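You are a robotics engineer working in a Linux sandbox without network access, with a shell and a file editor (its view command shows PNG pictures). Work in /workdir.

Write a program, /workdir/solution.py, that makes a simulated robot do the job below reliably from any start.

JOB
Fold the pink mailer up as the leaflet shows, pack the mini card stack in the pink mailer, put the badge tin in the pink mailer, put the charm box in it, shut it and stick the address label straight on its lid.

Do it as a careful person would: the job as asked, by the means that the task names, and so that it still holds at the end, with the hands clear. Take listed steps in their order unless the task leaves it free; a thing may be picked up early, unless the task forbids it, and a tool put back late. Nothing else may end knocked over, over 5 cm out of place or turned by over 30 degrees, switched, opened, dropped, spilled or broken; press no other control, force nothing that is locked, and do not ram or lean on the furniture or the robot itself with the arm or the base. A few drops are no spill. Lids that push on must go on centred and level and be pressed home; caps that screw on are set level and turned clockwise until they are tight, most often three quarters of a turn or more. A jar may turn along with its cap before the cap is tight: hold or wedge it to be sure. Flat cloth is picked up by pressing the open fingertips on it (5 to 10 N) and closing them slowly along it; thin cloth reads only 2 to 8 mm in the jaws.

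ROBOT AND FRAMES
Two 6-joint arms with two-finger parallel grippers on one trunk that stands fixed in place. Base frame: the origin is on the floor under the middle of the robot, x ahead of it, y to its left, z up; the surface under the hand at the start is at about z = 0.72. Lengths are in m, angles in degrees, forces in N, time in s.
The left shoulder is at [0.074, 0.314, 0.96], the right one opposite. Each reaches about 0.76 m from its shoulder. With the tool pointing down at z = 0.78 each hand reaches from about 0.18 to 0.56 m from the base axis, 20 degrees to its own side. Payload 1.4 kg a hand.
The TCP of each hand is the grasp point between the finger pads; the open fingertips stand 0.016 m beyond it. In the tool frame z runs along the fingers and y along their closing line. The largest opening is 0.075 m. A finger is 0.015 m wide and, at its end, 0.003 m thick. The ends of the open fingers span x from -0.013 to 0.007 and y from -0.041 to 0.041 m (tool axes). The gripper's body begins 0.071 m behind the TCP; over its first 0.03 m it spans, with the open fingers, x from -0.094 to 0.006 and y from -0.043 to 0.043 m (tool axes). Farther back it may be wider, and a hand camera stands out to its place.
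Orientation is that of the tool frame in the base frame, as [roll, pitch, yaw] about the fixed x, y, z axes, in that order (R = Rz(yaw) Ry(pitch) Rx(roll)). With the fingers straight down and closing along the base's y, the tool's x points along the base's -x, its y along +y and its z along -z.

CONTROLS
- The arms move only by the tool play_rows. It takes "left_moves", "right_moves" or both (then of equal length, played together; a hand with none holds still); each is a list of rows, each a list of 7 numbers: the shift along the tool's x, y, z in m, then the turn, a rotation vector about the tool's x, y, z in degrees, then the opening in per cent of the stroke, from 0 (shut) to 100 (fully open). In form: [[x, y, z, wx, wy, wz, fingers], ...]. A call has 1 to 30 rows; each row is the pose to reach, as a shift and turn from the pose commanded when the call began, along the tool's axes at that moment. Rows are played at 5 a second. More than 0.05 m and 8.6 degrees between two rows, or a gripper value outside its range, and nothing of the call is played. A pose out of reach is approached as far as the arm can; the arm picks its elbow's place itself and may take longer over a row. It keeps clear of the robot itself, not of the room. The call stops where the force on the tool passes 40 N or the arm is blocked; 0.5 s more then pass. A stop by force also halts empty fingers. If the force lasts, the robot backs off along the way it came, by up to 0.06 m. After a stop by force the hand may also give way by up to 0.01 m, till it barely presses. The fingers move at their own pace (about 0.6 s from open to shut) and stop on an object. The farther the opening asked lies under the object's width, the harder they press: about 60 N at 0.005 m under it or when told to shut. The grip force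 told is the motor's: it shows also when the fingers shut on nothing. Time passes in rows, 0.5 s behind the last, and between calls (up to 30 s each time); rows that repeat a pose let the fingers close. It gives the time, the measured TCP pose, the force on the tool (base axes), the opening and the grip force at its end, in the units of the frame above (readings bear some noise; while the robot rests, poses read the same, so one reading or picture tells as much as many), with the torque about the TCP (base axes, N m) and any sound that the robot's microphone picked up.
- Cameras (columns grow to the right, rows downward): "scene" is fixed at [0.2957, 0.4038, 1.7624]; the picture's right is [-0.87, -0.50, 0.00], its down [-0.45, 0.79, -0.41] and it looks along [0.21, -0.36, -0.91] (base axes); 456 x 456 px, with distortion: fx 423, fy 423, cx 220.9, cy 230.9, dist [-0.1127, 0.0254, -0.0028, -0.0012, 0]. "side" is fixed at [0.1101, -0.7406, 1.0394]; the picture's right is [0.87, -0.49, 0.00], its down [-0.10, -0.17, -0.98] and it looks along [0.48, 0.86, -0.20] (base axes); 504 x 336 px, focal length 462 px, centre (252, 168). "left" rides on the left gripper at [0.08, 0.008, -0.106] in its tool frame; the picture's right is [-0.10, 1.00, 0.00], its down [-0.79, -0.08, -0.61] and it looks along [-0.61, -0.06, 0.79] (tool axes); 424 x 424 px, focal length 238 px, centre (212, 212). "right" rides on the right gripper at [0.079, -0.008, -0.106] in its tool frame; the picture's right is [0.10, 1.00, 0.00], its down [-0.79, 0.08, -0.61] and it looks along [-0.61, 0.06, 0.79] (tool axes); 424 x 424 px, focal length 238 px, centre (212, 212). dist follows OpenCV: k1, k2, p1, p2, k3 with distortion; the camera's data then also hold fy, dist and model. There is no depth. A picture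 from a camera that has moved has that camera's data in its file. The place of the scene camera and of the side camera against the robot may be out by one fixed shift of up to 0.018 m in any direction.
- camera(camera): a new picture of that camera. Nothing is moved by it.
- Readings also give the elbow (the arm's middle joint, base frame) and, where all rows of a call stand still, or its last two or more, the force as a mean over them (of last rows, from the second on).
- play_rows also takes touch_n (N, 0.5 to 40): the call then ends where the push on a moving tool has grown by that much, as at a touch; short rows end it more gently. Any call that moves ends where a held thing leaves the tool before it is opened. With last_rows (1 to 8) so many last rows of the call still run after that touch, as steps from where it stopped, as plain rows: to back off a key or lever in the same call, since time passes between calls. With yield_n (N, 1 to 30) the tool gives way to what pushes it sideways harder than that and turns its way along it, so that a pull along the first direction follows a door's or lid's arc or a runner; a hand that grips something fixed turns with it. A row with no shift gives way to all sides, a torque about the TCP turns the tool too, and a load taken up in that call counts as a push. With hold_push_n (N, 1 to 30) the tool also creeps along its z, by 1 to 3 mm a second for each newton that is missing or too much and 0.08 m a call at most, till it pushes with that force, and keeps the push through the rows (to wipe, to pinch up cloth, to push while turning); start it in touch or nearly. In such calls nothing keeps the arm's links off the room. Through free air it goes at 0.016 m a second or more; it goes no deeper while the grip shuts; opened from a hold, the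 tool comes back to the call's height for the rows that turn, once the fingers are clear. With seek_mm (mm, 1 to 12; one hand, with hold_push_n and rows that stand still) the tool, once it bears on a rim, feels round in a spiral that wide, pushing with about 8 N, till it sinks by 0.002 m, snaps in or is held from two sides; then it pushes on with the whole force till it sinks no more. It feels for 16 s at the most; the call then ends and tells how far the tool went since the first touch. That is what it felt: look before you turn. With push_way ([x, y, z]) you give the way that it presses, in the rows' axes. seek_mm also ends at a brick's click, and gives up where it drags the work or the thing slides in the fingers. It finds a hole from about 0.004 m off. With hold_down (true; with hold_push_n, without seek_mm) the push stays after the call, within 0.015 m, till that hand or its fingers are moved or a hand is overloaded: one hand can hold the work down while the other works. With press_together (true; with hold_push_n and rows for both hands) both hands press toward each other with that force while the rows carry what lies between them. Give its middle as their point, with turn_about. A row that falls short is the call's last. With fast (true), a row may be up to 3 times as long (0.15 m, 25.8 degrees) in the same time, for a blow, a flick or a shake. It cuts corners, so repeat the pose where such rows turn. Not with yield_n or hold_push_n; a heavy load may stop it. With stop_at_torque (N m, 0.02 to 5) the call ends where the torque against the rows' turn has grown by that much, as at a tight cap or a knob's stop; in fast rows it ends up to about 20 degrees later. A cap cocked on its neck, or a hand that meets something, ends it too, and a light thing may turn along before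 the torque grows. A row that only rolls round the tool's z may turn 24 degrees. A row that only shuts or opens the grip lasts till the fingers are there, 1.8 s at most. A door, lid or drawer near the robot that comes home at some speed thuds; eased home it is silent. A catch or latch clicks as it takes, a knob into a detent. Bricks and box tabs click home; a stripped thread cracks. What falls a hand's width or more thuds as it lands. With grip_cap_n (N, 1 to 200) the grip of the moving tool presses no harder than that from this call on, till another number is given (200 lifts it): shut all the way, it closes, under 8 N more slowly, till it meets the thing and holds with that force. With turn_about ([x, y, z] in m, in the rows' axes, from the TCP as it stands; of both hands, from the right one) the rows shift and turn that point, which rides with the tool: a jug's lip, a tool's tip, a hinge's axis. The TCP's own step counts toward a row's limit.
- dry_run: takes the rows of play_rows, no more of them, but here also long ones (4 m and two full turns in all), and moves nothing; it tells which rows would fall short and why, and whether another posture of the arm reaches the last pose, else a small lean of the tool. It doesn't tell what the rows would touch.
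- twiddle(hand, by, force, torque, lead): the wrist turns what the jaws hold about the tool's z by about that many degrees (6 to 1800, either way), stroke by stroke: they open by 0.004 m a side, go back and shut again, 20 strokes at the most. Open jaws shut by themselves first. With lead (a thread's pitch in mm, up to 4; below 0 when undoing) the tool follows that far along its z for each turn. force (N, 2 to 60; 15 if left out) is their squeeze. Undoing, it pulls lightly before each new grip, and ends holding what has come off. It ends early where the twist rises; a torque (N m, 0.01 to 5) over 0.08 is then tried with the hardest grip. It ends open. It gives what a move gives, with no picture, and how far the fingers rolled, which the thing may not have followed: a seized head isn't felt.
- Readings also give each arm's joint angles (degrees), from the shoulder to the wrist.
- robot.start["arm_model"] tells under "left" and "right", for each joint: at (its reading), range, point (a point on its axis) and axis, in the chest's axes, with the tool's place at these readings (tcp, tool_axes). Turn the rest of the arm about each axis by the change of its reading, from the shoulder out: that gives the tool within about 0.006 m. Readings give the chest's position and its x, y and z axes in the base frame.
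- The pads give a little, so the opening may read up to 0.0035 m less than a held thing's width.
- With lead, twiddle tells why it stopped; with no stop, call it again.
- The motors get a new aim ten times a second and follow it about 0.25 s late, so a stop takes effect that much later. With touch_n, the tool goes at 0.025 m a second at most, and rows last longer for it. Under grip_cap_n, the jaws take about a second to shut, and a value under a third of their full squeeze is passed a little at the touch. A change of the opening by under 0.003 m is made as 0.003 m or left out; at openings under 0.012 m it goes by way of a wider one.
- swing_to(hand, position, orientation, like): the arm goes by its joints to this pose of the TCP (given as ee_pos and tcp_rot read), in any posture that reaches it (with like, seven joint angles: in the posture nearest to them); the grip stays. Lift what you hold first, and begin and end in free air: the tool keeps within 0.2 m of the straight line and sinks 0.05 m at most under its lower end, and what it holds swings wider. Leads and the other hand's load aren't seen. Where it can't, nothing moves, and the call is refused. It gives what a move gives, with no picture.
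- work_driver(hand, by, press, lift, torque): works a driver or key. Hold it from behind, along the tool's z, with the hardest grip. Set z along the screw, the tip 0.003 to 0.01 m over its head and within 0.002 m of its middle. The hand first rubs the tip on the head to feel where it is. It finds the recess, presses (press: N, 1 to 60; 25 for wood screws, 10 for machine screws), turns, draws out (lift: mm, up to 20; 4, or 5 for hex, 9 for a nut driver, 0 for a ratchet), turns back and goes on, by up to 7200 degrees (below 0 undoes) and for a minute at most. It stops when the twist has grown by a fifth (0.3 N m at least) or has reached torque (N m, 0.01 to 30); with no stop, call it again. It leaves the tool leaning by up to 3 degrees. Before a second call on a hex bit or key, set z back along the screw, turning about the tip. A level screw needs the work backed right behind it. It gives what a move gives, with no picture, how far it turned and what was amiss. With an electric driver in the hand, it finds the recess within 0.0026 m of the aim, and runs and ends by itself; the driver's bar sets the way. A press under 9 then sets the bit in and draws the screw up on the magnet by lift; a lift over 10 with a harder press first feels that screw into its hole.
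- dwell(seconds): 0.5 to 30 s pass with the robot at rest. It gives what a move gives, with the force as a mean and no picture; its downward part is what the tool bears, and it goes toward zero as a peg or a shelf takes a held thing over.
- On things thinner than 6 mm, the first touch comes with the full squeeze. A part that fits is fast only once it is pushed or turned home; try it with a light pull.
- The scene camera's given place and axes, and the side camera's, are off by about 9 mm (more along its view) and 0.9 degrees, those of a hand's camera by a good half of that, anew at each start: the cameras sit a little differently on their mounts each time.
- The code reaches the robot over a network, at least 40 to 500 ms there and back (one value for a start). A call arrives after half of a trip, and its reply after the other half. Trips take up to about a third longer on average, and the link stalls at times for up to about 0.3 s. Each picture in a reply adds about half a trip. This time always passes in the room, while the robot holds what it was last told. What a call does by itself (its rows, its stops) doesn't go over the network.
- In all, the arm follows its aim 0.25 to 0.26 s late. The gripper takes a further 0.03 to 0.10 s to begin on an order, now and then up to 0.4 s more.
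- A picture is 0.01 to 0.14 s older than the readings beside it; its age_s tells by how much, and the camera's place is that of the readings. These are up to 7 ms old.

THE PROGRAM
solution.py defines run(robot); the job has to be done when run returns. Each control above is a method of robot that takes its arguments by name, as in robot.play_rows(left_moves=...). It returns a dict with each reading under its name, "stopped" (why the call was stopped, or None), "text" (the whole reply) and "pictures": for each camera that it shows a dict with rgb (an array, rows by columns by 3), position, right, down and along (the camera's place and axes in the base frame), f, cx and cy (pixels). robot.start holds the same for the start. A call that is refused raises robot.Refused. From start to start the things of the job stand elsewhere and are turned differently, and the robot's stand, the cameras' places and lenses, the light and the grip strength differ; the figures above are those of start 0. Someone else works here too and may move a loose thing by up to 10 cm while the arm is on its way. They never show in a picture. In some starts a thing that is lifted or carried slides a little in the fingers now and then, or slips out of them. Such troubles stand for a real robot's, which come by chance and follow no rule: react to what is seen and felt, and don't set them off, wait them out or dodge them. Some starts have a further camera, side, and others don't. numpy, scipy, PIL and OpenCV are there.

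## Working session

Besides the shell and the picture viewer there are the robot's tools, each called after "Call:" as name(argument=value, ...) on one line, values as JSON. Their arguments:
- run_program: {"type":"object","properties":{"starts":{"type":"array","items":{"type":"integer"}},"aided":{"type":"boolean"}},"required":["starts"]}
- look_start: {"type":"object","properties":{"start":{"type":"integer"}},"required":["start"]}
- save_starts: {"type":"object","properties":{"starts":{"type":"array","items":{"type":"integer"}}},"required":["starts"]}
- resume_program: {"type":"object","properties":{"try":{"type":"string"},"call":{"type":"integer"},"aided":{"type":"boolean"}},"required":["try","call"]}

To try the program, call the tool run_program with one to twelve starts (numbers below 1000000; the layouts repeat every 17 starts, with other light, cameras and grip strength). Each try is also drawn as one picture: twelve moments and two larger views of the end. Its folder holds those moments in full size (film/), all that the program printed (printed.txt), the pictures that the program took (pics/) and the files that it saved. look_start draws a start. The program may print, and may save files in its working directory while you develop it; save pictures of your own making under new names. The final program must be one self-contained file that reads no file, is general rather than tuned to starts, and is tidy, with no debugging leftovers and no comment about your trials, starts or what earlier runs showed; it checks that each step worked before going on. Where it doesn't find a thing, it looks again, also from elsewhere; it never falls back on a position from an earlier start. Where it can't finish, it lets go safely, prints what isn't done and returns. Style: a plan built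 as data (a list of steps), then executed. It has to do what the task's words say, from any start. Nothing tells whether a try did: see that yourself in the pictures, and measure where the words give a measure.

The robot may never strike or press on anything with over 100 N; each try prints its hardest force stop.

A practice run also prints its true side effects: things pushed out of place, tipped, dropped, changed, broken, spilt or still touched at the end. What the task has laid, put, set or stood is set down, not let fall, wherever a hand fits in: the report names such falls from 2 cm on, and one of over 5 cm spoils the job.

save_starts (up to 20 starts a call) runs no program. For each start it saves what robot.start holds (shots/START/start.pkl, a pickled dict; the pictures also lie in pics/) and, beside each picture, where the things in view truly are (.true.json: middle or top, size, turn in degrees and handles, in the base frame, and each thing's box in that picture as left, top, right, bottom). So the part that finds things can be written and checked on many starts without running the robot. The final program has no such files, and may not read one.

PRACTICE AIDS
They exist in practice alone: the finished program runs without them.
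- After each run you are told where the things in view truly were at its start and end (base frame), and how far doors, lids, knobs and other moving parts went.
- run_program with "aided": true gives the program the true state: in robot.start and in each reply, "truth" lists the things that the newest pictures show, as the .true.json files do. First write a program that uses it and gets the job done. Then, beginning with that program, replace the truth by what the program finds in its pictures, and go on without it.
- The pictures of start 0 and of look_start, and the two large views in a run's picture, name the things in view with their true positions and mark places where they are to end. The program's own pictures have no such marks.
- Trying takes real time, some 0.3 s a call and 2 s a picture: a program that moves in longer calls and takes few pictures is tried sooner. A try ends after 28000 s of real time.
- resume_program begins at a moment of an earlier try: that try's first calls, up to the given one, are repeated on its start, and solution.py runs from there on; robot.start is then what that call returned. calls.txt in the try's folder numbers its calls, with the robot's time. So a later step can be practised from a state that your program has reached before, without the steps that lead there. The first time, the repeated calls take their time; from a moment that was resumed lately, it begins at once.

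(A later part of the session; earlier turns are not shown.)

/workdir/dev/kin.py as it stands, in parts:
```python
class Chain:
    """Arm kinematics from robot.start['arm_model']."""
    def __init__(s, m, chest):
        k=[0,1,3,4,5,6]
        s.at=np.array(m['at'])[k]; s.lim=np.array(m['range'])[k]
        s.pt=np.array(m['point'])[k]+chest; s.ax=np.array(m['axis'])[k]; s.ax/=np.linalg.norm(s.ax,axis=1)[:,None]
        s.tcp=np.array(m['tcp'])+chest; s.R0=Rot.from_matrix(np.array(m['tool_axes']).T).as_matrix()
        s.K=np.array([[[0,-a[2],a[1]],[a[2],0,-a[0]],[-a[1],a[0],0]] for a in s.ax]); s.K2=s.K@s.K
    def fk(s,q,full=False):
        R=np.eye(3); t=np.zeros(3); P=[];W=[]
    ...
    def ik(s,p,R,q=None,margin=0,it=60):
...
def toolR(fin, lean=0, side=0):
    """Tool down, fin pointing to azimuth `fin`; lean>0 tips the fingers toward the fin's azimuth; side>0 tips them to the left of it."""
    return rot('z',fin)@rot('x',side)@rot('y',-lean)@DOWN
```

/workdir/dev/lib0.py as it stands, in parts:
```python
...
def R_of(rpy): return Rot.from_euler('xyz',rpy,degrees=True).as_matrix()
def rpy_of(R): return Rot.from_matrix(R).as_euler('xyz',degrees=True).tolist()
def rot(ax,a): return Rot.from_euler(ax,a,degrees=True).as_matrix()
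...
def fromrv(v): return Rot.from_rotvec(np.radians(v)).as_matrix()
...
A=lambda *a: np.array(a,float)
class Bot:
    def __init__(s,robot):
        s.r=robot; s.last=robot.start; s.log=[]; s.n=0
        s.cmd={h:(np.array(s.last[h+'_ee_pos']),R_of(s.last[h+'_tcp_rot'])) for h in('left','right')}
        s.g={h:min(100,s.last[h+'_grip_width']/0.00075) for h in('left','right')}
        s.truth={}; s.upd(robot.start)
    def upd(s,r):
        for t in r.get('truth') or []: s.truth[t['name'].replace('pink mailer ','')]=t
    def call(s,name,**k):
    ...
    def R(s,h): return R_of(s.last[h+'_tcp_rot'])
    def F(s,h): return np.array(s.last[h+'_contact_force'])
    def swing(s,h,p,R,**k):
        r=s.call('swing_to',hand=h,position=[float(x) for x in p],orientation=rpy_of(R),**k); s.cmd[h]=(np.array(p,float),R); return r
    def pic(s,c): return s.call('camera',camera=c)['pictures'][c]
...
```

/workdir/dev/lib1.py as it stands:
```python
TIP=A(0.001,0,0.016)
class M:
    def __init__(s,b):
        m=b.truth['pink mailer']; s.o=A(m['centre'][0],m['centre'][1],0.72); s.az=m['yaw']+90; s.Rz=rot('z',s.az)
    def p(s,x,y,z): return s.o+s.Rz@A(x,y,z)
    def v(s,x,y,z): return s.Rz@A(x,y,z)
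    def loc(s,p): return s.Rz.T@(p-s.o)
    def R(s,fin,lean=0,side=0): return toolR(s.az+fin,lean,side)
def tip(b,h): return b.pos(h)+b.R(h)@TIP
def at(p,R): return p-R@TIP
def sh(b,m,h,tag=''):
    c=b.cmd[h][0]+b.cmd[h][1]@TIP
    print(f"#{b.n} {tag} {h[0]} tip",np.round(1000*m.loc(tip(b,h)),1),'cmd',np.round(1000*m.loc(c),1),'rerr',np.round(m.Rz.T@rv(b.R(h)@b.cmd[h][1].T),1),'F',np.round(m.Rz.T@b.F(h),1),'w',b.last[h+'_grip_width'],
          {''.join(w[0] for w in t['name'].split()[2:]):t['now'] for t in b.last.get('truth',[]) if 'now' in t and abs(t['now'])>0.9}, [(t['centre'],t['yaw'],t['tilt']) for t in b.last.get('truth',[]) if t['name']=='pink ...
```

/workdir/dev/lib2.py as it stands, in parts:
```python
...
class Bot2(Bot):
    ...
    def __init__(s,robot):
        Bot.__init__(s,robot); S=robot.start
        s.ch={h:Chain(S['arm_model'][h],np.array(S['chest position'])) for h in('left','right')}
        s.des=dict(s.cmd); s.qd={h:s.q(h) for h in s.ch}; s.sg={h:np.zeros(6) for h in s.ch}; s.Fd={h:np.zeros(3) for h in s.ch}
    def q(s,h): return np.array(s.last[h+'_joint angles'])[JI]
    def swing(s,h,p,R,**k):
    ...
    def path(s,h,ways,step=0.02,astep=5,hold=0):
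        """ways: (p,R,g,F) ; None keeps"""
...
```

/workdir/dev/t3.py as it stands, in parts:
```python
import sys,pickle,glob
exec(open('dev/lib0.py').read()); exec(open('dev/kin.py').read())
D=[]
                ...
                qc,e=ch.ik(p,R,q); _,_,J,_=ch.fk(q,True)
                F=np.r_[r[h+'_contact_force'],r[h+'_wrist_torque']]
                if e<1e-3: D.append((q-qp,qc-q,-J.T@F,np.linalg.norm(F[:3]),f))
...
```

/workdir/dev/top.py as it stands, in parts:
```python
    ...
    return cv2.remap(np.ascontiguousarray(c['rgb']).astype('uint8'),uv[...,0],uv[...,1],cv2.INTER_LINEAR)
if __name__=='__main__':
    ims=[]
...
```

View /workdir/v/a.png

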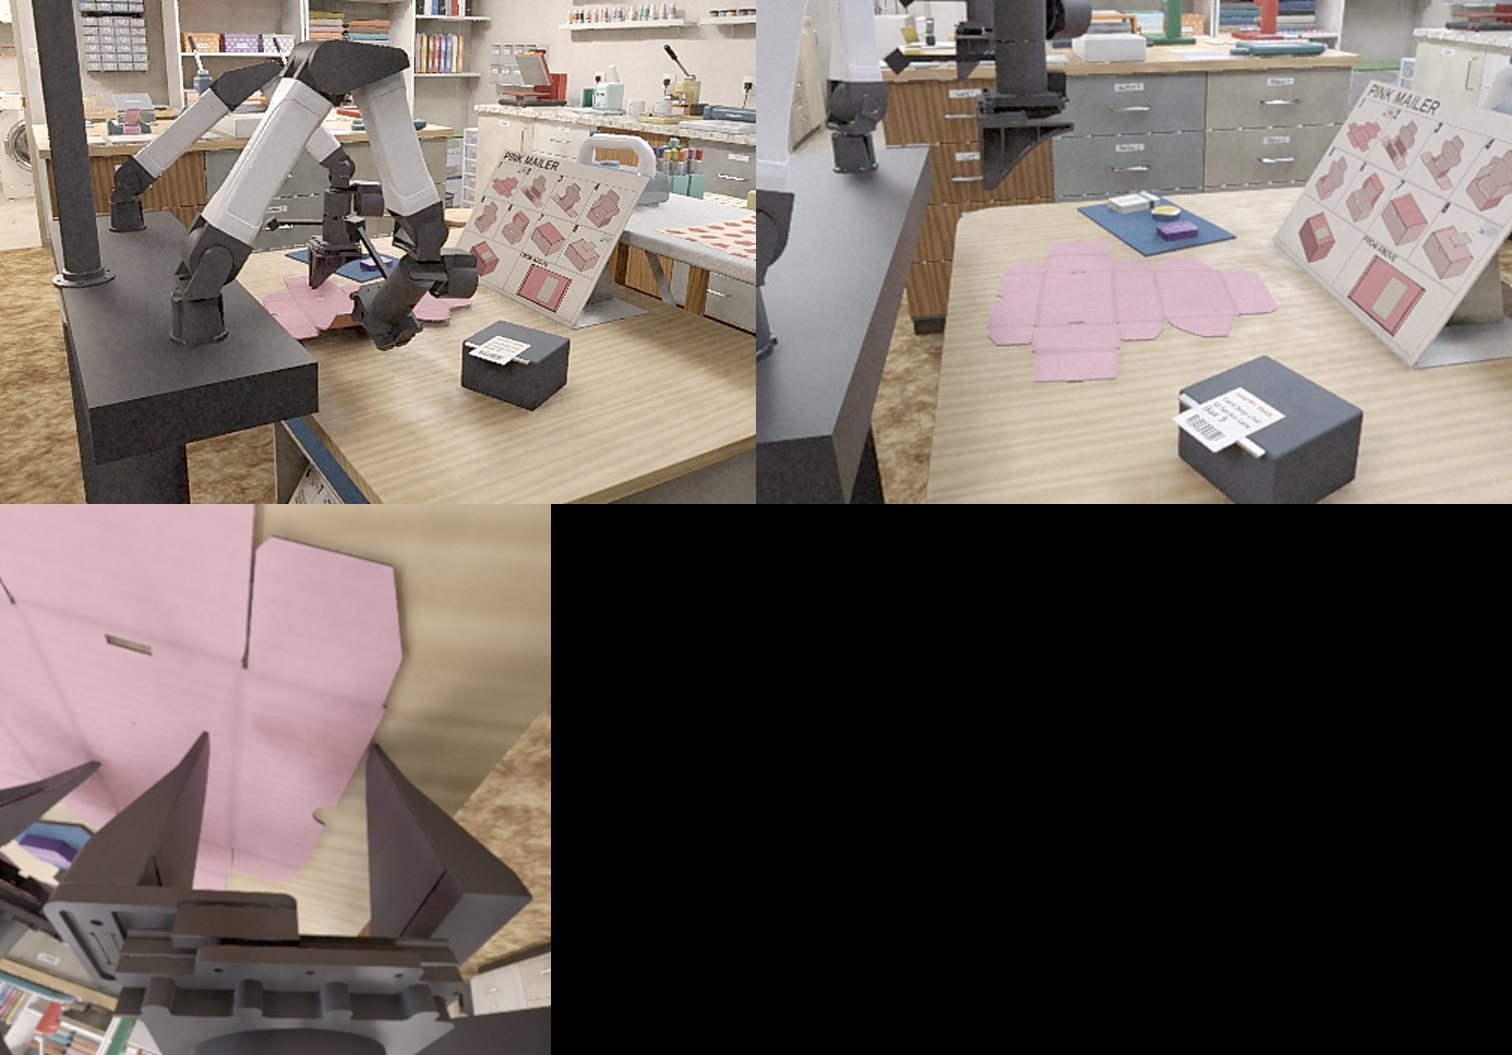

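```bash
cd /workdir && cat > dev/t5.py <<'EOF'
import json,glob,pickle,numpy as np,collections
np.set_printoptions(precision=2,suppress=True)
D=collections.defaultdict(list)
for s in range(17):
    T={}
    for f in glob.glob(f'shots/{s}/pics/*.true.json'):
        d=json.load(open(f))
        for t in (d if isinstance(d,list) else d.get('things',d)): T[t['name'].replace('pink mailer ','')]=t
    m=T['pink mailer']; o=np.array(m['centre'])
    # best azimuth from axes
    az=np.radians(m['yaw']+90)
    P=[(t['pivot'],n) for n,t in T.items() if 'pivot' in t]
    R=np.array([[np.cos(az),np.sin(az),0],[-np.sin(az),np.cos(az),0],[0,0,1]])
    for n,t in T.items():
        for k in ('centre','pivot','top'):
            if k in t and ('pivot' in t or 'inside' in n): D[n,k].append(1000*R@(np.array(t[k])-[o[0],o[1],0.72]))
        if 'handles' in t: D[n,'h'].append(1000*R@(np.array(t['handles'][0])-[o[0],o[1],0.72]))
for k in sorted(D): print(k,len(D[k]),np.mean(D[k],0))
rows=[]
for f in glob.glob('runs/*/log.pkl'):
    for c in pickle.load(open(f,'rb')):
        T={t['name'].replace('pink mailer ',''):t for t in c[2].get('truth',[])}
        if 'right outer wall' in T and 'right wall top' in T and abs(T['right outer wall']['now'])>3:
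            a=np.radians(T['right outer wall']['now']); rows.append((np.sin(a),np.cos(a),T['right wall top']['pivot'][2]-.72,T['right outer wall']['centre'][2]-.72))
r=np.array(rows); print(len(r))
for j in (2,3): print(1000*np.linalg.lstsq(np.c_[r[:,0],r[:,1],np.ones(len(r))],r[:,j],rcond=None)[0])
EOF
python3 dev/t5.py
```

```text
('back wall', 'centre') 14 [83.16 -0.11  1.  ]
('back wall', 'pivot') 14 [51.38 -0.04  1.  ]
('front wall', 'centre') 17 [-82.75   0.06   1.  ]
('front wall', 'pivot') 17 [-51.49   0.1    1.  ]
('inside', 'top') 17 [3.97 0.05 3.  ]
('left back ear', 'centre') 8 [ 81.66 107.16   1.  ]
('left back ear', 'h') 8 [ 77.94 124.26   1.  ]
('left back ear', 'pivot') 8 [84.  84.9  1. ]
('left front ear', 'centre') 11 [-81.57 107.39   1.  ]
('left front ear', 'h') 11 [-77.83 124.35   1.  ]
('left front ear', 'pivot') 11 [-83.68  85.06   1.  ]
('left inner wall', 'centre') 6 [ -0.27 188.83   1.  ]
('left inner wall', 'h') 6 [ -0.5  212.37   1.  ]
('left inner wall', 'pivot') 6 [ -0.32 158.4    1.  ]
('left lid wing', 'centre') 2 [163.43 101.33   1.  ]
('left lid wing', 'h') 2 [173.23 124.4    1.  ]
('left lid wing', 'pivot') 2 [162.12  78.06   1.  ]
('left outer wall', 'centre') 13 [ -0.03 119.94   1.  ]
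('left outer wall', 'pivot') 13 [-0.01 88.38  1.  ]
('left wall top', 'centre') 10 [ -0.14 155.05   1.  ]
('left wall top', 'pivot') 10 [ -0.14 151.48   1.  ]
('lid', 'centre') 5 [164.67  -0.44   1.  ]
('lid', 'pivot') 5 [114.76  -0.3    1.  ]
('right back ear', 'centre') 12 [  81.4  -107.43    1.  ]
('right back ear', 'h') 12 [  77.56 -124.52    1.  ]
('right back ear', 'pivot') 12 [ 83.67 -84.91   1.  ]
('right front ear', 'centre') 15 [ -81.7  -107.44    1.  ]
('right front ear', 'h') 15 [ -77.99 -124.23    1.  ]
('right front ear', 'pivot') 15 [-83.84 -84.65   1.  ]
('right inner wall', 'centre') 14 [  -0.15 -188.71    1.  ]
('right inner wall', 'h') 14 [  -0.15 -212.21    1.  ]
('right inner wall', 'pivot') 14 [  -0.12 -158.07    1.  ]
('right lid wing', 'centre') 5 [164.21 -99.92   1.  ]
('right lid wing', 'h') 5 [ 173.75 -122.75    1.  ]
('right lid wing', 'pivot') 5 [162.75 -76.82   1.  ]
('right outer wall', 'centre') 15 [  -0.17 -119.9     1.  ]
('right outer wall', 'pivot') 15 [ -0.13 -88.21   1.  ]
('right wall top', 'centre') 15 [  -0.18 -154.72    1.  ]
('right wall top', 'pivot') 15 [  -0.08 -151.24    1.  ]
('tuck flap', 'centre') 1 [241.59   0.66   1.  ]
('tuck flap', 'h') 1 [262.18   1.04   1.  ]
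('tuck flap', 'pivot') 1 [213.41   0.92   1.  ]
51
[62.7  -0.09  1.64]
[31.68  0.1   1.5 ]
```

```bash
cd /workdir
cat > dev/sim.py <<'EOF'
"""Local stand-in for the robot: my own rough model, for trying paths before the real simulator."""
import numpy as np, mujoco as mj, pickle, json, glob, cv2, sys, os, copy
from scipy.spatial.transform import Rotation as Rot
from scipy.spatial import ConvexHull
HERE=os.path.dirname(os.path.abspath(__file__))
exec(open(HERE+'/lib0.py').read().split('class Bot')[0]); exec(open(HERE+'/kin.py').read())
KP=np.array([80,80,80,20,20,20.]); KV=np.array([5,5,5,1.5,1.5,1.5]); DEAD=np.array([.27,.68,.42,.4,.5,.4])
T=0.0029; H=('left','right'); DT=0.002
f=lambda v:' '.join('%.6g'%x for x in np.ravel(v))
def quat(R): return f(np.roll(Rot.from_matrix(R).as_quat(),1))
def truth_of(s):
    D={}
    for p in glob.glob(f'{HERE}/../shots/{s}/pics/*.true.json'):
        d=json.load(open(p))
        for t in (d if isinstance(d,list) else d.get('things',d)): D[t['name']]=t
    return D
def rect(a0,a1,w): return [(a0,-w),(a1,-w),(a1,w),(a0,w)]
# name: parent, hinge place in parent (u,v), turn of u axis, outline (u out from hinge, v along it) in mm, hinge length
def panels():
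    P={'base':(None,(0,0),0,rect(-51.5,51.5,88.2),0)}
    P['front wall']=('base',(-51.5,0),180,rect(0,62.5,84.9),170)
    P['back wall']=('base',(51.5,0),0,rect(0,63.3,84.9),170)
    P['lid']=('back wall',(63.3,0),0,rect(0,99.8,77.3),154)
    P['tuck flap']=('lid',(99.8,0),0,[(0,-74),(38,-74),(50,-69),(55,-57),(55,57),(50,69),(38,74),(0,74)],148)
    for n,s in(('left',1),('right',-1)):
        ear=[(0,2.5),(41,2.5),(44.8,6),(44.8,46),(22,59.5),(0,59.5)]
        P[n+' front ear']=('front wall',(0,-s*84.9),-s*90,[(u,s*v) for u,v in ear],58)
        P[n+' back ear']=('back wall',(0,s*84.9),s*90,[(u,-s*v) for u,v in ear],58)
        P[n+' outer wall']=('base',(0,s*88.25),s*90,rect(0,63,51.5),103)
        P[n+' wall top']=(n+' outer wall',(63,0),0,rect(0,7,49),100)
        P[n+' inner wall']=(n+' wall top',(7,0),0,rect(0,61,48),96)
        P[n+' lid wing']=('lid',(0,s*77.3),s*90,[(u,-s*v) for u,v in[(0,3),(18,14),(33,32),(43,52),(46.5,68),(44,78),(0,96)]],93)
    return P
PAN=panels()
def finger(sg):
    a=[(x,sg*y,0.016-h) for h,x,y in[(0,-.005,0),(0,.007,0),(0,-.005,.003),(0,.007,.003),(.041,-.031,0),(.041,-.031,.006),(.041,.007,0),(.041,.007,.0145)]]
    b=[(x,sg*y,0.016-h) for h,x,y in[(.041,-.031,0),(.041,-.031,.006),(.041,.007,0),(.041,.007,.0145),(.06,-.084,0),(.06,-.084,.005),(.07,-.094,0),(.07,-.094,.006),(.07,.007,0),(.07,.007,.022)]]
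    return a,b
def hands_model(ch,h):
    """Capsules (link index, a, b, radius) in the model's reference posture."""
    p=ch.pt; t=lambda *v: ch.tcp+ch.R0@A(*v); up=np.cross(ch.ax[2],p[3]-p[2]); up/=np.linalg.norm(up); up*=np.sign(up[2]); cy=.008 if h=='left' else -.008
    return [(1,p[1],p[2],.036),(2,p[2]+0.03*up,p[3],.033),(3,p[3]-.012*ch.ax[3],p[3]+.012*ch.ax[3],.033),(3,p[4]-.012*ch.ax[4],p[4]+.01*ch.ax[4],.031),(4,t(-.044,0,-.2),t(-.044,0,-.15),.03),(5,t(-.044,0,-.15),t(-.044,0,-.105),.03),(5,t(-.02,cy,-.125),t(.07,cy,-.112),.005),(5,t(.08,cy,-.106),t(.088,cy,-.115),.014)]
class Refused(Exception): pass
class Sim:
    Refused=Refused
    def __init__(s,layout=6,pose=None,err=0,seed=0,mu_table=0.6,mu_card=0.4,mu_finger=1.0,items=True):
        s.S0=S=pickle.load(open(f'{HERE}/../shots/{layout}/start.pkl','rb')); s.T0=TR=truth_of(layout); s.rng=np.random.default_rng(seed)
        s.ch={h:Chain(S['arm_model'][h],np.array(S['chest position'])) for h in H}
        m=TR['pink mailer']; x,y,az=pose or (m['centre'][0],m['centre'][1],m['yaw']+90)
        meshes=[]; s.col={}
        def mesh(n,v): meshes.append(f'<mesh name="{n}" vertex="{f(v)}"/>'); return n
        def body(n):
            par,(u,v),tn,poly,L=PAN[n]; k=n.replace(' ','_')
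            g=mesh(k,[(a/1e3,b/1e3,z) for a,b in poly for z in(-T/2,T/2)])
            kids=''.join(body(c) for c in PAN if PAN[c][0]==n)
            geo=f'<geom name="{k}" class="card" type="mesh" mesh="{g}"/>'
            if len(poly)==4: geo=f'<geom name="{k}" class="card" type="box" pos="{(poly[0][0]+poly[1][0])/2e3} 0 0" size="{(poly[1][0]-poly[0][0])/2e3} {poly[2][1]/1e3} {T/2}"/>'
            if par is None: return f'<body name="{k}" pos="{x} {y} {0.72+T/2}" euler="0 0 {az}"><freejoint name="box"/>{geo}{kids}</body>'
            K=0.0017*57.3*L/100
            return f'<body name="{k}" pos="{u/1e3} {v/1e3} 0" euler="0 0 {tn}"><joint name="{k}" axis="0 -1 0" range="-30 174" stiffness="{K}" damping="{K*0.02}" frictionloss="{K/57.3}" armature="1e-5" solreffriction="0.004 1" solimpfriction="0.99 0.999 0.001"/>{geo}{kids}</body>'
        arms=''; act=''; eq=''
        for h in H:
            ch=s.ch[h]; caps=hands_model(ch,h); o=''; prev=np.zeros(3)
            for i in range(6):
                o+=f'<body name="{h}{i}" pos="{f(ch.pt[i]-prev)}" gravcomp="1"><inertial pos="{f((ch.pt[min(i+1,5)]-ch.pt[i])/2)}" mass="{[.2,1.3,.9,.45,.35,.4][i]}" diaginertia=".002 .002 .002"/><joint name="{h}{i}" axis="{f(ch.ax[i])}" armature="{.032 if i<3 else .004}" frictionloss="{KP[i]*np.radians(DEAD[i])}" solimpfriction="0.99 0.999 0.001" solreffriction="0.004 1"/>'
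                for j,(k,a,b,r) in enumerate(caps):
                    if k==i: o+=f'<geom name="{h}_cap{j}" class="arm" type="capsule" fromto="{f(a-ch.pt[i])} {f(b-ch.pt[i])}" size="{r}"/>'
                prev=ch.pt[i]; act+=f'<position joint="{h}{i}" kp="{KP[i]}" kv="{KV[i]}"/>'
            o+=f'<body name="{h}_tool" pos="{f(ch.tcp-prev)}" quat="{quat(ch.R0)}" gravcomp="1"><inertial pos="-.04 0 -.08" mass=".1" diaginertia="1e-4 1e-4 1e-4"/><geom name="{h}_rail" class="arm" type="box" pos="-.044 0 -.069" size=".05 .043 .015"/>'
            for sg in(1,-1):
                o+=f'<body name="{h}_f{sg}" gravcomp="1"><inertial pos="0 0 -.03" mass=".07" diaginertia="5e-5 5e-5 5e-5"/><joint name="{h}_f{sg}" type="slide" axis="0 {sg} 0" range="0 .0375" armature=".5"/>'+''.join(f'<geom name="{h}_f{sg}_{j}" class="arm" type="mesh" mesh="{mesh(f"{h}f{sg}{j}",v)}"/>' for j,v in enumerate(finger(sg)))+'</body>'
            arms+=o+'</body>'*7
            eq+=f'<joint joint1="{h}_f1" joint2="{h}_f-1" solref=".004 1" solimp=".99 .999 .001"/>'
        for h in H: act+=f'<position name="{h}g" joint="{h}_f1" kp="48000" kv="400" forcerange="-120 120"/>'
        room='<geom name="table" class="room" type="box" pos=".65 0 .7" size=".6 .9 .02" rgba=".72 .6 .42 1"/><geom name="beam" class="room" type="box" pos=".04 0 .85" size=".1 .4 .025" rgba=".2 .2 .2 1"/>'
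        if 'address label' in TR:
            l=TR['address label']; room+=f'<body pos="{f(l["centre"][:2])} .757" euler="0 0 {l["yaw"]+90}"><geom name="feeder" class="room" type="box" pos=".04 0 0" size=".055 .05 .037" rgba=".2 .22 .25 1"/><geom name="label" class="room" type="box" pos="0 0 .038" size=".039 .027 .0005" rgba="1 1 1 1"/></body>'
        s.items=[]
        for n,c in(('mini card stack','.9 .9 .85'),('badge tin','.9 .75 .1'),('charm box','.4 .2 .6')):
            if items and n in TR:
                t=TR[n]; z=np.array(t['size'])/2; s.items.append(n)
                g=f'type="cylinder" size="{z[0]} {z[2]}"' if 'tin' in n else f'type="box" size="{f(z)}"'
                room+=f'<geom class="room" type="box" pos="{f(t["centre"][:2])} .723" euler="0 0 {t["yaw"]}" size=".055 .05 .003" rgba=".15 .25 .45 1"/><body name="{n}" pos="{f(t["centre"])}" euler="0 0 {t["yaw"]}"><freejoint/><geom name="{n}" {g} mass=".04" contype="2" conaffinity="7" friction="{mu_card}" rgba="{c} 1"/></body>'
        xml=f'''<mujoco><option timestep="{DT}" integrator="implicitfast" cone="elliptic" impratio="20"><flag multiccd="enable"/></option>
        <default><geom solref=".004 1" solimp=".98 .999 .0005" condim="3"/>
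        <default class="card"><geom density="110" contype="2" conaffinity="7" friction="{mu_card}" rgba=".88 .6 .7 1"/></default>
        <default class="room"><geom contype="1" conaffinity="6" friction="{mu_table}"/></default>
        <default class="arm"><geom contype="4" conaffinity="3" friction="{mu_finger} .005" condim="4" mass="0" rgba=".25 .25 .27 1"/></default></default>
        <worldbody>{room}{body('base')}{arms}</worldbody><asset>{''.join(meshes)}</asset><equality>{eq}</equality><actuator>{act}</actuator></mujoco>'''
        s.m=M=mj.MjModel.from_xml_string(xml); s.d=D=mj.MjData(M)
        s.hn=[n for n in PAN if n!='base']; s.hq=np.array([M.joint(n.replace(' ','_')).qposadr[0] for n in s.hn]); s.rest=np.zeros(len(s.hn))
        s.qa={h:np.array([M.joint(f'{h}{i}').qposadr[0] for i in range(6)]) for h in H}
        s.off={h:s.rng.normal(size=6)*err*A(.3,.4,.6,1.2,1.2,1.5) for h in H}
        s.aim={h:s.ch[h].at.copy() for h in H}; s.flt={h:s.aim[h].copy() for h in H}; s.cmd={h:s.ch[h].fk(s.aim[h]) for h in H}; s.g={h:100. for h in H}; s.gf=dict(s.g); s.cap={h:60 for h in H}
        for h in H:
            D.qpos[s.qa[h]]=np.radians(s.off[h])
            for sg in(1,-1): D.joint(f'{h}_f{sg}').qpos=.0375
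        s.latched=set(); s.hits={}; s.n=0; s.film=[]; s.filming=0; s.near={}; s.verbose=True; s.polys=None
        s.cams={c:{k:v for k,v in S['pictures'][c].items() if k!='rgb'} for c in('scene','side') if c in S['pictures']}
        s.step(0.1); s.start=s.reply(); s.start['arm_model']=S['arm_model']
    # state
    def snap(s): return pickle.dumps(({k:getattr(s,k) for k in('rest','aim','flt','cmd','g','gf','cap','latched','n')},s.d.qpos.copy(),s.d.qvel.copy(),s.d.time))
    def load(s,b):
        k,q,v,t=pickle.loads(b); s.__dict__.update(k); s.d.qpos[:]=q; s.d.qvel[:]=v; s.d.time=t; s.m.qpos_spring[s.hq]=np.radians(s.rest); mj.mj_forward(s.m,s.d); s.step(.02); s.start=s.reply(); s.start['arm_model']=s.S0['arm_model']
    def set(s,**a):
        for n,v in a.items():
            i=[''.join(w[0] for w in x.split()) for x in s.hn].index(n); s.rest[i]=v; s.d.qpos[s.hq[i]]=np.radians(v)
        s.m.qpos_spring[s.hq]=np.radians(s.rest); mj.mj_forward(s.m,s.d)
    def q(s,h): return np.degrees(s.d.qpos[s.qa[h]])+s.ch[h].at-s.off[h]
    def ang(s): return dict(zip(s.hn,np.degrees(s.d.qpos[s.hq])))
    def step(s,t):
        M,D=s.m,s.d
        for _ in range(int(round(t/.02))):
            for k,h in enumerate(H):
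                s.flt[h]+=(s.aim[h]-s.flt[h])*.12; D.ctrl[6*k:6*k+6]=np.radians(s.flt[h]-s.ch[h].at+s.off[h])
                s.gf[h]+=np.clip(s.g[h]-s.gf[h],-3.4,3.4); D.ctrl[12+k]=s.gf[h]*.000375-(.003 if s.gf[h]<.5 else 0); M.actuator_forcerange[12+k,0]=-2*s.cap[h]
            th=np.degrees(D.qpos[s.hq]); r=s.rest
            r[:]=np.maximum(r,np.where(th>7,.5*(th-7),-99)); r+=np.maximum(0,np.where(th>7,.68*(th-7),-99)-r)*.02/11; r[:]=np.minimum(r,th+21)
            for n in('left','right'):
                i=[s.hn.index(n+x) for x in(' outer wall',' wall top',' inner wall')]
                if n not in s.latched and abs(th[i[0]]-90)<8 and th[i].sum()>266: s.latched.add(n); s.sound='click'
                if n in s.latched: r[i]=90
            M.qpos_spring[s.hq]=np.radians(r); mj.mj_step(M,D,10)
            for g1,g2 in D.contact.geom[:D.ncon]:
                if M.geom_contype[g1]==4 or M.geom_contype[g2]==4:
                    a,b=(g1,g2) if M.geom_contype[g1]==4 else (g2,g1); s.hits[(M.geom(a).name,M.geom(b).name or 'mat')]=1
            if s.filming and int(D.time/s.filming+1e-6)!=int((D.time-.02)/s.filming+1e-6): s.film.append(s.view())
    def wrench(s,h):
        J=s.ch[h].fk(s.q(h),True)[2]; return -np.linalg.lstsq(J.T,KP*np.radians(s.flt[h]-s.q(h)),rcond=1e-3)[0]
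    def clearance(s):
        M=s.m; G={h:[i for i in range(M.ngeom) if M.geom(i).name.startswith(h) and M.geom_contype[i]==4] for h in H}; best=(1,'','')
        pairs=[(a,b) for a in G['left'] for b in G['right']]+[(a,M.geom('beam').id) for h in H for a in G[h] if 'cap0' not in M.geom(a).name]
        for a,b in pairs:
            if np.linalg.norm(s.d.geom_xpos[a]-s.d.geom_xpos[b])-M.geom_rbound[a]-M.geom_rbound[b]>.06: continue
            d=mj.mj_geomDistance(M,s.d,a,b,.1,None)
            if d<best[0]: best=(round(d,3),M.geom(a).name,M.geom(b).name)
        return best
    def truth(s):
        D=s.d; o=[]
        for n,k in[('pink mailer','base')]+[(n,n) for n in s.items]:
            b=D.body(k); R=b.xmat.reshape(3,3); o.append({'name':n,'centre':b.xpos.round(4).tolist(),'yaw':round(np.degrees(np.arctan2(R[1,0],R[0,0]))-(90 if k=='base' else 0),1),'tilt':round(np.degrees(np.arccos(min(1,R[2,2]))),1),'size':s.T0[n]['size']})
        for n,a in s.ang().items():
            b=D.body(n.replace(' ','_')); o.append({'name':'pink mailer '+n,'now':round(a,1),'pivot':b.xpos.round(4).tolist(),'axis':(-b.xmat.reshape(3,3)[:,1]).round(3).tolist(),'centre':b.xipos.round(4).tolist()})
        if 'address label' in s.T0: o.append(s.T0['address label'])
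        return o
    def reply(s,stopped=None):
        r={'stopped':stopped,'text':'','time_s':round(s.d.time,1),'pictures':{},'truth':s.truth(),'chest position':s.S0['chest position'],'chest axes':s.S0['chest axes']}
        for k,h in enumerate(H):
            q=s.q(h); p,R=s.ch[h].fk(q); w=s.wrench(h)+s.rng.normal(size=6)*A(.5,.5,.5,.02,.02,.02)
            r.update({h+'_ee_pos':p.round(4).tolist(),h+'_tcp_rot':np.round(rpy_of(R),1).tolist(),h+'_contact_force':w[:3].round(1).tolist(),h+'_wrist_torque':w[3:].round(2).tolist(),h+'_grip_width':round(2*s.d.joint(h+'_f1').qpos[0],4),h+'_finger_force':round(abs(s.d.actuator_force[12+k])/2,1),h+'_joint angles':np.insert(q,2,0).round(1).tolist()})
        if s.__dict__.pop('sound',None): r['sound']='a click'
        return r
    def done(s,stopped=None):
        s.n+=1; return s.reply(stopped)
    def note(s,*a):
        if s.verbose: print('   [sim #%d]'%(s.n+1),*a)
    def check(s):
        c=s.clearance()
        if c[0]<s.near.get('d',1): s.near={'d':c[0],'who':c[1:],'call':s.n+1}
    def play_rows(s,left_moves=None,right_moves=None,fast=False,grip_cap_n=None,touch_n=None):
        rows={h:np.array(v,float) for h,v in zip(H,(left_moves,right_moves)) if v}; n=len(next(iter(rows.values()))); lim=3 if fast else 1
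        for h,v in rows.items():
            w=np.vstack([np.zeros(7),v]); dr=[np.degrees((Rot.from_rotvec(np.radians(a[3:6])).inv()*Rot.from_rotvec(np.radians(b[3:6]))).magnitude()) for a,b in zip(w,w[1:])]
            if len(v)!=n or n>30 or np.linalg.norm(np.diff(w[:,:3],axis=0),axis=1).max()>.05*lim or max(dr)>8.6*lim or v[:,6].min()<0 or v[:,6].max()>100: raise Refused('bad rows')
            if grip_cap_n: s.cap[h]=min(60,grip_cap_n)
        s.step(.2); c0=dict(s.cmd); F0={h:s.wrench(h)[:3] for h in rows}; stopped=None; short=None
        for i in range(n):
            qs={}
            for h,v in rows.items():
                p=c0[h][0]+c0[h][1]@v[i,:3]; R=c0[h][1]@fromrv(v[i,3:6]); q,e=s.ch[h].ik(p,R,s.aim[h])
                if e>3e-3 and not short: short=f'{h} row {i+1} short {e:.3f} q {q.round(0)}'; s.note(short)
                qs[h]=(s.aim[h],q); s.cmd[h]=(p,R); s.g[h]=v[i,6]
            for a in(.5,1):
                for h,(q0,q1) in qs.items(): s.aim[h]=q0+a*(q1-q0)
                s.step(.1)
                for h in rows:
                    if np.linalg.norm(s.wrench(h)[:3])>40 or touch_n and np.linalg.norm(s.wrench(h)[:3]-F0[h])>touch_n: stopped='force on '+h
                if stopped: break
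            s.check()
            if stopped:
                for h in rows: s.aim[h]=s.q(h); s.cmd[h]=s.ch[h].fk(s.aim[h])
                break
        s.step(.5); r=s.done(stopped)
        if short: r['fell short']=short
        return r
    def swing_to(s,hand,position,orientation,like=None):
        p,R=np.array(position),R_of(orientation); q,e=s.ch[hand].ik(p,R,s.aim[hand] if like is None else np.array(like)[[0,1,3,4,5,6]])
        if e>2e-3: q,e=s.ch[hand].ik(p,R)
        if e>2e-3: raise Refused(f'no way there {e:.3f} {q.round(0)}')
        q0=s.aim[hand]; n=int(np.abs(q-q0).max()/5)+5
        for i in range(1,n+1): s.aim[hand]=q0+(q-q0)*(1-np.cos(np.pi*i/n))/2; s.step(.1); s.check()
        s.cmd[hand]=(p,R); s.step(.5); return s.done()
    def dwell(s,seconds): s.step(seconds); return s.done()
    def cam(s,c,true=True):
        if c not in H: return s.cams[c]
        sg=1 if c=='left' else -1; b=s.d.body(c+'_tool'); p,R=(b.xpos,b.xmat.reshape(3,3)) if true else s.ch[c].fk(s.q(c))
        z=A(-.607,-.06*sg,.792); z/=np.linalg.norm(z); x=A(-.1*sg,1,0); x-=z*(x@z); x/=np.linalg.norm(x)
        return dict(position=p+R@A(.0795,.008*sg,-.106),right=R@x,down=R@np.cross(z,x),along=R@z,f=238,cx=212,cy=212)
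    def camera(s,camera):
        s.step(.2); r=s.done()
        if getattr(s,'render',False):
            size={'scene':(456,456),'side':(504,336)}.get(camera,(424,424)); r['pictures'][camera]=dict(s.cam(camera,False),rgb=s.draw(s.cam(camera),size,skip=camera+'_cap'))
        else: r['pictures'][camera]=s.cam(camera,False)
        return r
    # drawing
    def shapes(s):
        M=s.m; s.polys=[]
        for i in range(M.ngeom):
            z=M.geom_size[i]; t=M.geom_type[i]; ring=lambda r,h,n=10:[(r*np.cos(a),r*np.sin(a),h) for a in np.arange(n)*2*np.pi/n]
            if t==6: v=np.array([(a,b,c) for a in(-1,1) for b in(-1,1) for c in(-1,1)])*z
            elif t==5: v=np.array(ring(z[0],z[1],20)+ring(z[0],-z[1],20))
            elif t==3: v=np.array(ring(z[0],z[1]+z[0]*.3,8)+ring(z[0],-z[1]-z[0]*.3,8)+ring(z[0]*.5,z[1]+z[0],8)+ring(z[0]*.5,-z[1]-z[0],8))
            else: k=M.geom_dataid[i]; v=M.mesh_vert[M.mesh_vertadr[k]:][:M.mesh_vertnum[k]].astype(float)
            F=[]
            for e in np.unique(ConvexHull(v).equations.round(4),axis=0):
                w=v[np.abs(v@e[:3]+e[3])<1e-4]
                if len(w)<3: continue
                c=w-w.mean(0); a=c[0]/np.linalg.norm(c[0]); F.append((e[:3],w[np.argsort(np.arctan2(c@np.cross(e[:3],a),c@a))]))
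            s.polys.append(F)
    def draw(s,c,size,skip='zzz',edges=False):
        if s.polys is None: s.shapes()
        W,Hh=size; im=np.full((Hh,W,3),90,'uint8'); zb=np.zeros((Hh,W),'float32'); C=np.array([c['right'],c['down'],c['along']],float); o=np.array(c['position'])
        for i,F in enumerate(s.polys):
            nm=s.m.geom(i).name
            if nm.startswith(skip) or(edges and(nm=='beam' or nm[-4:] in('cap0','cap1'))): continue
            R=s.d.geom_xmat[i].reshape(3,3); t=C@(s.d.geom_xpos[i]-o); CR=C@R; col=s.m.geom_rgba[i,:3]*255
            if edges and s.m.geom_contype[i]==4: col=A(90,120,170) if nm.startswith('left') else A(90,160,110)
            for nrm,w in F:
                v=w@CR.T+t; n=CR@nrm; d=n@v[0]
                if d>=-1e-6 or v[:,2].max()<.02: continue
                if v[:,2].min()<.02:
                    u=[]
                    for a,b in zip(v,np.roll(v,-1,0)):
                        if a[2]>=.02: u.append(a)
                        if(a[2]<.02)!=(b[2]<.02): u.append(a+(b-a)*(.02-a[2])/(b[2]-a[2]))
                    v=np.array(u)
                uv=v[:,:2]/v[:,2:]*c['f']+(c['cx'],c['cy']); x0,y0=np.clip(np.floor(uv.min(0)),0,size).astype(int); x1,y1=np.clip(np.ceil(uv.max(0))+1,0,size).astype(int)
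                if x1<=x0 or y1<=y0: continue
                mk=np.zeros((y1-y0,x1-x0),'uint8'); pts=np.round((uv-(x0,y0))*16).astype('int32'); cv2.fillConvexPoly(mk,pts,1,8,4)
                if edges or s.m.geom_contype[i]==2: cv2.polylines(mk,[pts],True,2,1,8,4)
                iz=np.clip(((np.arange(x0,x1)-c['cx'])[None]*n[0]/c['f']+(np.arange(y0,y1)-c['cy'])[:,None]*n[1]/c['f']+n[2])/d,1/v[:,2].max(),1/v[:,2].min())
                k=(mk>0)&(iz>zb[y0:y1,x0:x1]); zb[y0:y1,x0:x1][k]=iz[k]; sh=col*(.72+.28*((R@nrm)@A(-.35,-.3,.88)))
                im[y0:y1,x0:x1][k]=sh; im[y0:y1,x0:x1][k&(mk==2)]=sh*(.5 if edges else .9)
        return im
    eye=(-150,35,.62); focus=(0,0,.06); vsize=(330,270)
    def view(s,eye=None,focus=None):
        az,el,dist=eye or s.eye; z=-(rot('z',az)@rot('y',-el))[:,0]; x=np.cross(z,A(0,0,1)); x/=np.linalg.norm(x); b=s.d.body('base').xpos
        t=A(b[0],b[1],.72)+(focus or s.focus); W,Hh=s.vsize
        im=s.draw(dict(position=t-dist*z,right=x,down=np.cross(z,x),along=z,f=W*1.5,cx=W/2,cy=Hh/2),s.vsize,edges=True)
        cv2.putText(im,'#%d %.1fs'%(s.n+1,s.d.time),(3,12),0,.4,(255,255,0)); return im
    def sheet(s,path,ims=None,cols=4,most=16):
        ims=ims or s.film
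        if len(ims)>most: ims=[ims[int(round(i))] for i in np.linspace(0,len(ims)-1,most)]
        ims=list(ims)+[ims[0]*0]*(-len(ims)%cols); cv2.imwrite(path,np.vstack([np.hstack(ims[i:i+cols]) for i in range(0,len(ims),cols)])[...,::-1])
if __name__=='__main__':
    import time
    s=Sim(6); t=time.time(); s.dwell(2); print(time.time()-t, sum(s.m.body(n.replace(' ','_')).mass[0] for n in PAN))
    a=s.view((-150,50,.9)); s.set(fw=90,bw=90,rfe=90,rbe=90,lfe=80,lbe=70,row=90,rwt=90,riw=90,low=30,lwt=30,liw=30,rlw=90,llw=90,tf=100); s.step(.5); t=time.time()
    s.sheet(HERE+'/../v/a.png',[a,s.view(),s.view((-90,10,.9)),s.view((180,85,.6))]); print(time.time()-t, {k:round(v) for k,v in s.ang().items()})
EOF
python3 dev/sim.py
```

```text
0.13453435897827148 0.033280733985723995
0.06092262268066406 {'front wall': 88, 'back wall': 85, 'lid': 0, 'tuck flap': 100, 'left front ear': 81, 'left back ear': 74, 'left outer wall': 26, 'left wall top': 30, 'left inner wall': 30, 'left lid wing': 90, 'right front ear': 90, 'right back ear': 90, 'right outer wall': 90, 'right wall top': 90, 'right inner wall': 90, 'right lid wing': 90}
```

View /workdir/v/a.png

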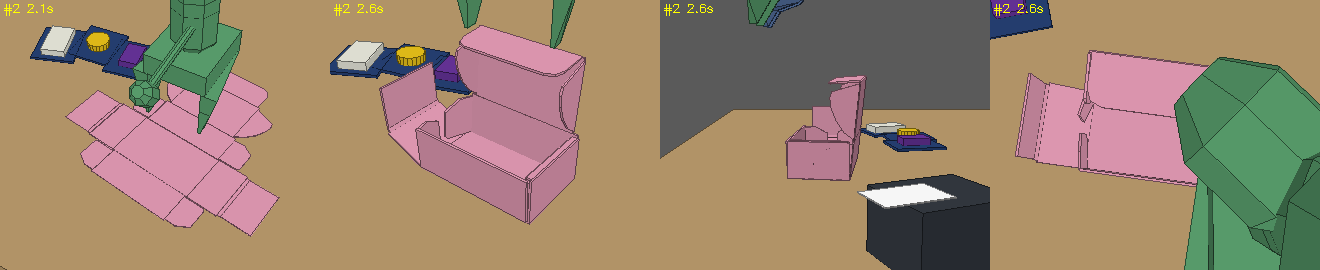

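```bash
cd /workdir && cat > dev/t6.py <<'EOF'
import sys; sys.path.insert(0,'dev')
from sim import *
s=Sim(6)
def put(h,p,R):
    q,e=s.ch[h].ik(p,R); s.d.qpos[s.qa[h]]=np.radians(q-s.ch[h].at); mj.mj_forward(s.m,s.d); return q
def op(h,g):
    for sg in(1,-1): s.d.joint(f'{h}_f{sg}').qpos=g
def dists():
    M=s.m; G={h:[i for i in range(M.ngeom) if M.geom(i).name.startswith(h) and M.geom_contype[i]==4] for h in H}
    pairs=[(a,b) for a in G['left'] for b in G['right']]+[(a,M.geom('beam').id) for h in H for a in G[h] if 'cap0' not in M.geom(a).name]
    L=sorted((round(1000*mj.mj_geomDistance(M,s.d,a,b,.2,None)),M.geom(a).name,M.geom(b).name) for a,b in pairs)
    return ' '.join('%d:%s/%s'%(d,a.replace('left_','L').replace('right_','R'),b.replace('right_','R')) for d,a,b in L[:4])
for fin,x in((90,.237),(120,.267),(150,.28),(170,.285)):
    put('right',A(x,0,.745),toolR(fin,9)); print(fin,dists())
for fl,fr,row,sh in((0,0,12,.01),(0,-60,16,.005),(0,90,10,.01),(0,150,14,.005),(-90,0,11,.012),(-90,-60,13,.01),(-90,90,3,.005),(-90,150,6,.005),(60,0,16,.005),(60,-60,19,.009),(60,90,12,.006),(60,150,14,.005),(-150,0,14,.01),(-150,-60,14,.007),(-150,90,8,.011),(-150,150,7,.005)):
    put('left',A(.35,.05,.76),toolR(fl)); put('right',A(.35,-.2+.01*(row-1)-sh,.76),toolR(fr)); print(fl,fr,dists())
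EOF
python3 dev/t6.py
```

```text
90 47:Rf1_1/beam 54:Rrail/beam 67:Rcap5/beam 70:Rcap4/beam
120 48:Rrail/beam 49:Rf1_1/beam 83:Rcap5/beam 90:Rcap4/beam
150 47:Rf1_1/beam 47:Rrail/beam 86:Rf-1_1/beam 87:Rcap5/beam
170 56:Rf1_1/beam 56:Rrail/beam 69:Rf-1_1/beam 88:Rcap5/beam
0 0 31:Lf-1_1/Rf1_1 32:Lcap3/Rcap3 45:Lf-1_0/Rf1_1 45:Lf-1_1/Rf1_0
0 -60 0:Rrail/beam 18:Lf-1_1/Rf1_1 22:Lcap6/Rcap7 23:Lcap7/Rcap7
0 90 16:Lcap3/Rcap3 17:Lf-1_1/Rrail 23:Lf-1_1/Rf-1_1 33:Lrail/Rf-1_1
0 150 1:Lf-1_1/Rf-1_1 10:Lf-1_1/Rrail 16:Lf-1_0/Rf-1_1 17:Lrail/Rf-1_1
-90 0 9:Lrail/Rf1_1 15:Lcap3/Rcap3 15:Lf1_1/Rf1_1 22:Lcap3/Rcap4
-90 -60 8:Lrail/Rcap7 11:Lf1_1/Rf1_1 11:Lrail/Rf1_1 12:Lcap5/Rcap7
-90 90 26:Lcap3/Rcap3 47:Lf-1_1/Rf1_1 47:Lf-1_1/Rrail 47:Lf1_1/Rf-1_1
-90 150 0:Rrail/beam 19:Lcap3/Rcap3 30:Lf-1_1/Rf-1_1 31:Lf-1_1/Rrail
60 0 18:Lf-1_1/Rf1_1 22:Lcap7/Rcap6 23:Lcap7/Rcap7 25:Lrail/Rf1_1
60 -60 -10:Lcap6/Rcap6 0:Rrail/beam 7:Lf-1_1/Rf1_1 9:Lcap6/Rcap7
60 90 8:Lcap7/Rrail 15:Lcap7/Rcap5 17:Lf-1_1/Rf-1_1 17:Lf-1_1/Rrail
60 150 -11:Lcap7/Rcap5 4:Lcap7/Rcap4 8:Lcap7/Rrail 12:Lcap6/Rcap5
-150 0 6:Lf1_1/Rf1_1 15:Lrail/Rf1_1 20:Lf1_1/Rf1_0 21:Lf1_1/Rrail
-150 -60 -9:Lcap5/Rcap7 6:Lcap4/Rcap7 8:Lrail/Rcap7 14:Lcap5/Rcap6
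-150 90 13:Lcap3/Rcap3 17:Lf1_1/Rf1_1 17:Lf1_1/Rrail 19:Lrail/Rf1_1
-150 150 23:Lcap3/Rcap3 26:Lf1_1/Rf-1_1 26:Lf1_1/Rrail 26:Lrail/Rf-1_1
```

```bash
cd /workdir && python3 - <<'EOF'
s=open('dev/sim.py').read()
s=s.replace('''<geom name="{h}_rail" class="arm" type="box" pos="-.044 0 -.069" size=".05 .043 .015"/>''','''<geom name="{h}_rail" class="arm" type="mesh" mesh="{mesh(h+"rail",[(a,b,c) for a in(-.094,.006) for b in(-.043,.043) for c in(-.054,-.084)])}"/>''')
s=s.replace('pos=".04 0 .85" size=".1 .4 .025"','pos=".055 0 .85" size=".11 .4 .025"')
open('dev/sim.py','w').write(s)
EOF
cat > dev/loc.py <<'EOF'
"""python3 dev/loc.py layout file... : run concatenated dev files on the local stand-in."""
import sys,os; sys.path.insert(0,os.path.dirname(__file__))
from sim import *
def program(*files):
    G={'__name__':'sol'}; exec(compile('\n'.join(open(HERE+'/'+x).read() for x in files),'sol','exec'),G); G['say']=print; return G
def report(s): print('near',s.near,'\nhits',sorted(set((a.split('_')[0][0]+a.split('_')[1],b) for a,b in s.hits if not(a.split('_')[1][0]=='f' and b.replace('_',' ') in list(PAN)+['table']))))
if __name__=='__main__':
    os.makedirs('/tmp/l_start%s'%sys.argv[1],exist_ok=True); os.chdir('/tmp/l_start%s'%sys.argv[1])
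    s=Sim(int(sys.argv[1])%17); G=program(*sys.argv[2:]); s.filming=1
    try: G['run'](s)
    finally: report(s); s.sheet(HERE+'/../v/a.png')
EOF
python3 dev/loc.py 0 lib0.py kin.py lib1.py lib2.py e10.py 2>&1 | cut -c1-150; python3 dev/loc.py 57 lib0.py kin.py lib1.py lib2.py e13.py 2>&1 | cut -c1-150;  python3 dev/loc.py 23 lib0.py kin.py lib1.py lib2.py e13.py 2>&1 | cut -c1-150
```

```text
T0 1798285060.0996957
hold [0.0262 0.0484 0.0038] [-1.5  1.6 23.7]
#4 down u74.2 z0.0 d76,-7.0 F4.3,8.2 [np.float64(0.1)]
#5 in u63.1 z0.8 d48,0.0 F12.4,7.7 [np.float64(-0.0)]
#6 set 0 3 u63.0 z0.3 d61,0.8 F9.0,3.3 [np.float64(-0.0)]
#7 flick u58.0 z25.3 d57,25.8 F-1.2,-0.9 [np.float64(23.4)]
#8 out u75.2 z5.0 d75,4.8 F1.7,3.9 [np.float64(9.0)]
#9 in2 u63.1 z0.1 d60,0.8 F9.4,2.9 [np.float64(8.1)]
#10 up u52.6 z32.2 d55,30.8 F1.7,3.7 [np.float64(32.9)]
#11 160 u-27.3 z34.7 d-36,15.7 F13.6,10.4 [np.float64(128.1)]
#12 flat u-27.9 z33.6 d-39,-1.5 F16.2,19.2 [np.float64(129.6)]
#13 rel u21.4 z36.3 d21,36.7 F-4.3,-2.4 [np.float64(66.4)]
#14 behind u-23.9 z45.6 d-24,45.0 F0.1,2.9 [np.float64(65.6)]
#15 back60 u10.3 z39.8 d12,39.4 F-6.7,-1.3 [np.float64(58.5)]
#16 rel u-25.0 z42.3 d-26,42.3 F7.4,0.3 [np.float64(64.2)]
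#17 back30 u27.4 z26.6 d33,23.9 F-6.9,-0.8 [np.float64(31.4)]
#18 rel u-25.2 z42.3 d-26,42.3 F8.1,-0.2 [np.float64(51.0)]
#19 back3 u40.5 z5.9 d45,2.4 F-2.7,3.9 [np.float64(3.4)]
#20 rel u-24.7 z42.1 d-26,42.3 F7.9,0.3 [np.float64(23.0)]
real 8.168921947479248
near {'d': -0.018, 'who': ('left_cap7', 'right_rail'), 'call': 14} 
hits []
14 20
hold [0.0261 0.0431 0.0038] [-0.2  2.7 25.8]
#6 down u76.3 v-35 z0.7 F0.3,11.4 -98.0 0.1
#7 in f1 u62.5 v-67 z0.7 F-0.2,-1.5 -98.0 0.1
#8 slide u62.5 v-67 z0.7 F1.4,15.9 -98.0 0.1
#9 slide u62.4 v-67 z0.7 F0.7,-1.8 -98.0 0.1
#10 slide u62.5 v-68 z0.7 F3.1,15.5 -98.0 0.1
#12 in f2.5 u62.3 v-62 z1.6 F1.8,-1.7 -98.0 0.9
#13 slide u62.3 v-62 z0.7 F3.0,13.0 -98.0 0.1
#14 slide u62.1 v-63 z1.5 F1.8,-2.5 -97.9 0.8
#15 slide u62.2 v-63 z0.7 F3.5,13.5 -97.9 0.1
#17 in f4 u61.6 v-55 z4.4 F3.5,-2.8 -97.8 3.4
#18 slide u61.6 v-56 z0.8 F5.2,10.6 -97.7 0.1
#19 slide u61.2 v-56 z4.2 F3.4,-2.7 -97.6 3.2
#20 slide u61.2 v-57 z0.7 F5.1,11.3 -97.6 0.1
near {'d': 0.0, 'who': ('right_rail', 'beam'), 'call': 5} 
hits []
14 0
hold [0.0261 0.0431 0.0038] [-0.2  2.7 25.8]
#6 down u76.2 v-35 z0.7 F0.5,7.8 -98.0 0.1
#7 in f1 u62.9 v-63 z0.8 F-0.2,-0.1 -98.0 0.1
#8 slide u63.0 v-63 z1.3 F0.6,7.7 -98.0 0.1
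#9 slide u62.4 v-63 z0.8 F1.0,-0.9 -98.0 0.1
#10 slide u62.9 v-63 z1.2 F2.2,7.1 -98.0 0.1
#12 in f2.5 u62.3 v-56 z1.0 F2.1,-0.6 -98.0 0.2
#13 slide u62.3 v-56 z1.1 F2.1,5.6 -98.0 0.3
#14 slide u62.2 v-57 z1.0 F2.1,-1.3 -97.9 0.4
#15 slide u62.2 v-57 z1.1 F2.6,6.0 -97.9 0.2
#17 in f4 u61.6 v-51 z1.6 F3.6,-2.2 -97.7 0.8
#18 slide u61.5 v-51 z1.0 F4.4,4.8 -97.6 0.1
#19 slide u61.1 v-52 z1.4 F3.4,-2.1 -97.6 1.1
#20 slide u61.2 v-52 z1.0 F4.3,5.4 -97.5 0.1
near {'d': -0.007, 'who': ('left_cap7', 'right_f-1_1'), 'call': 4} 
hits []
```

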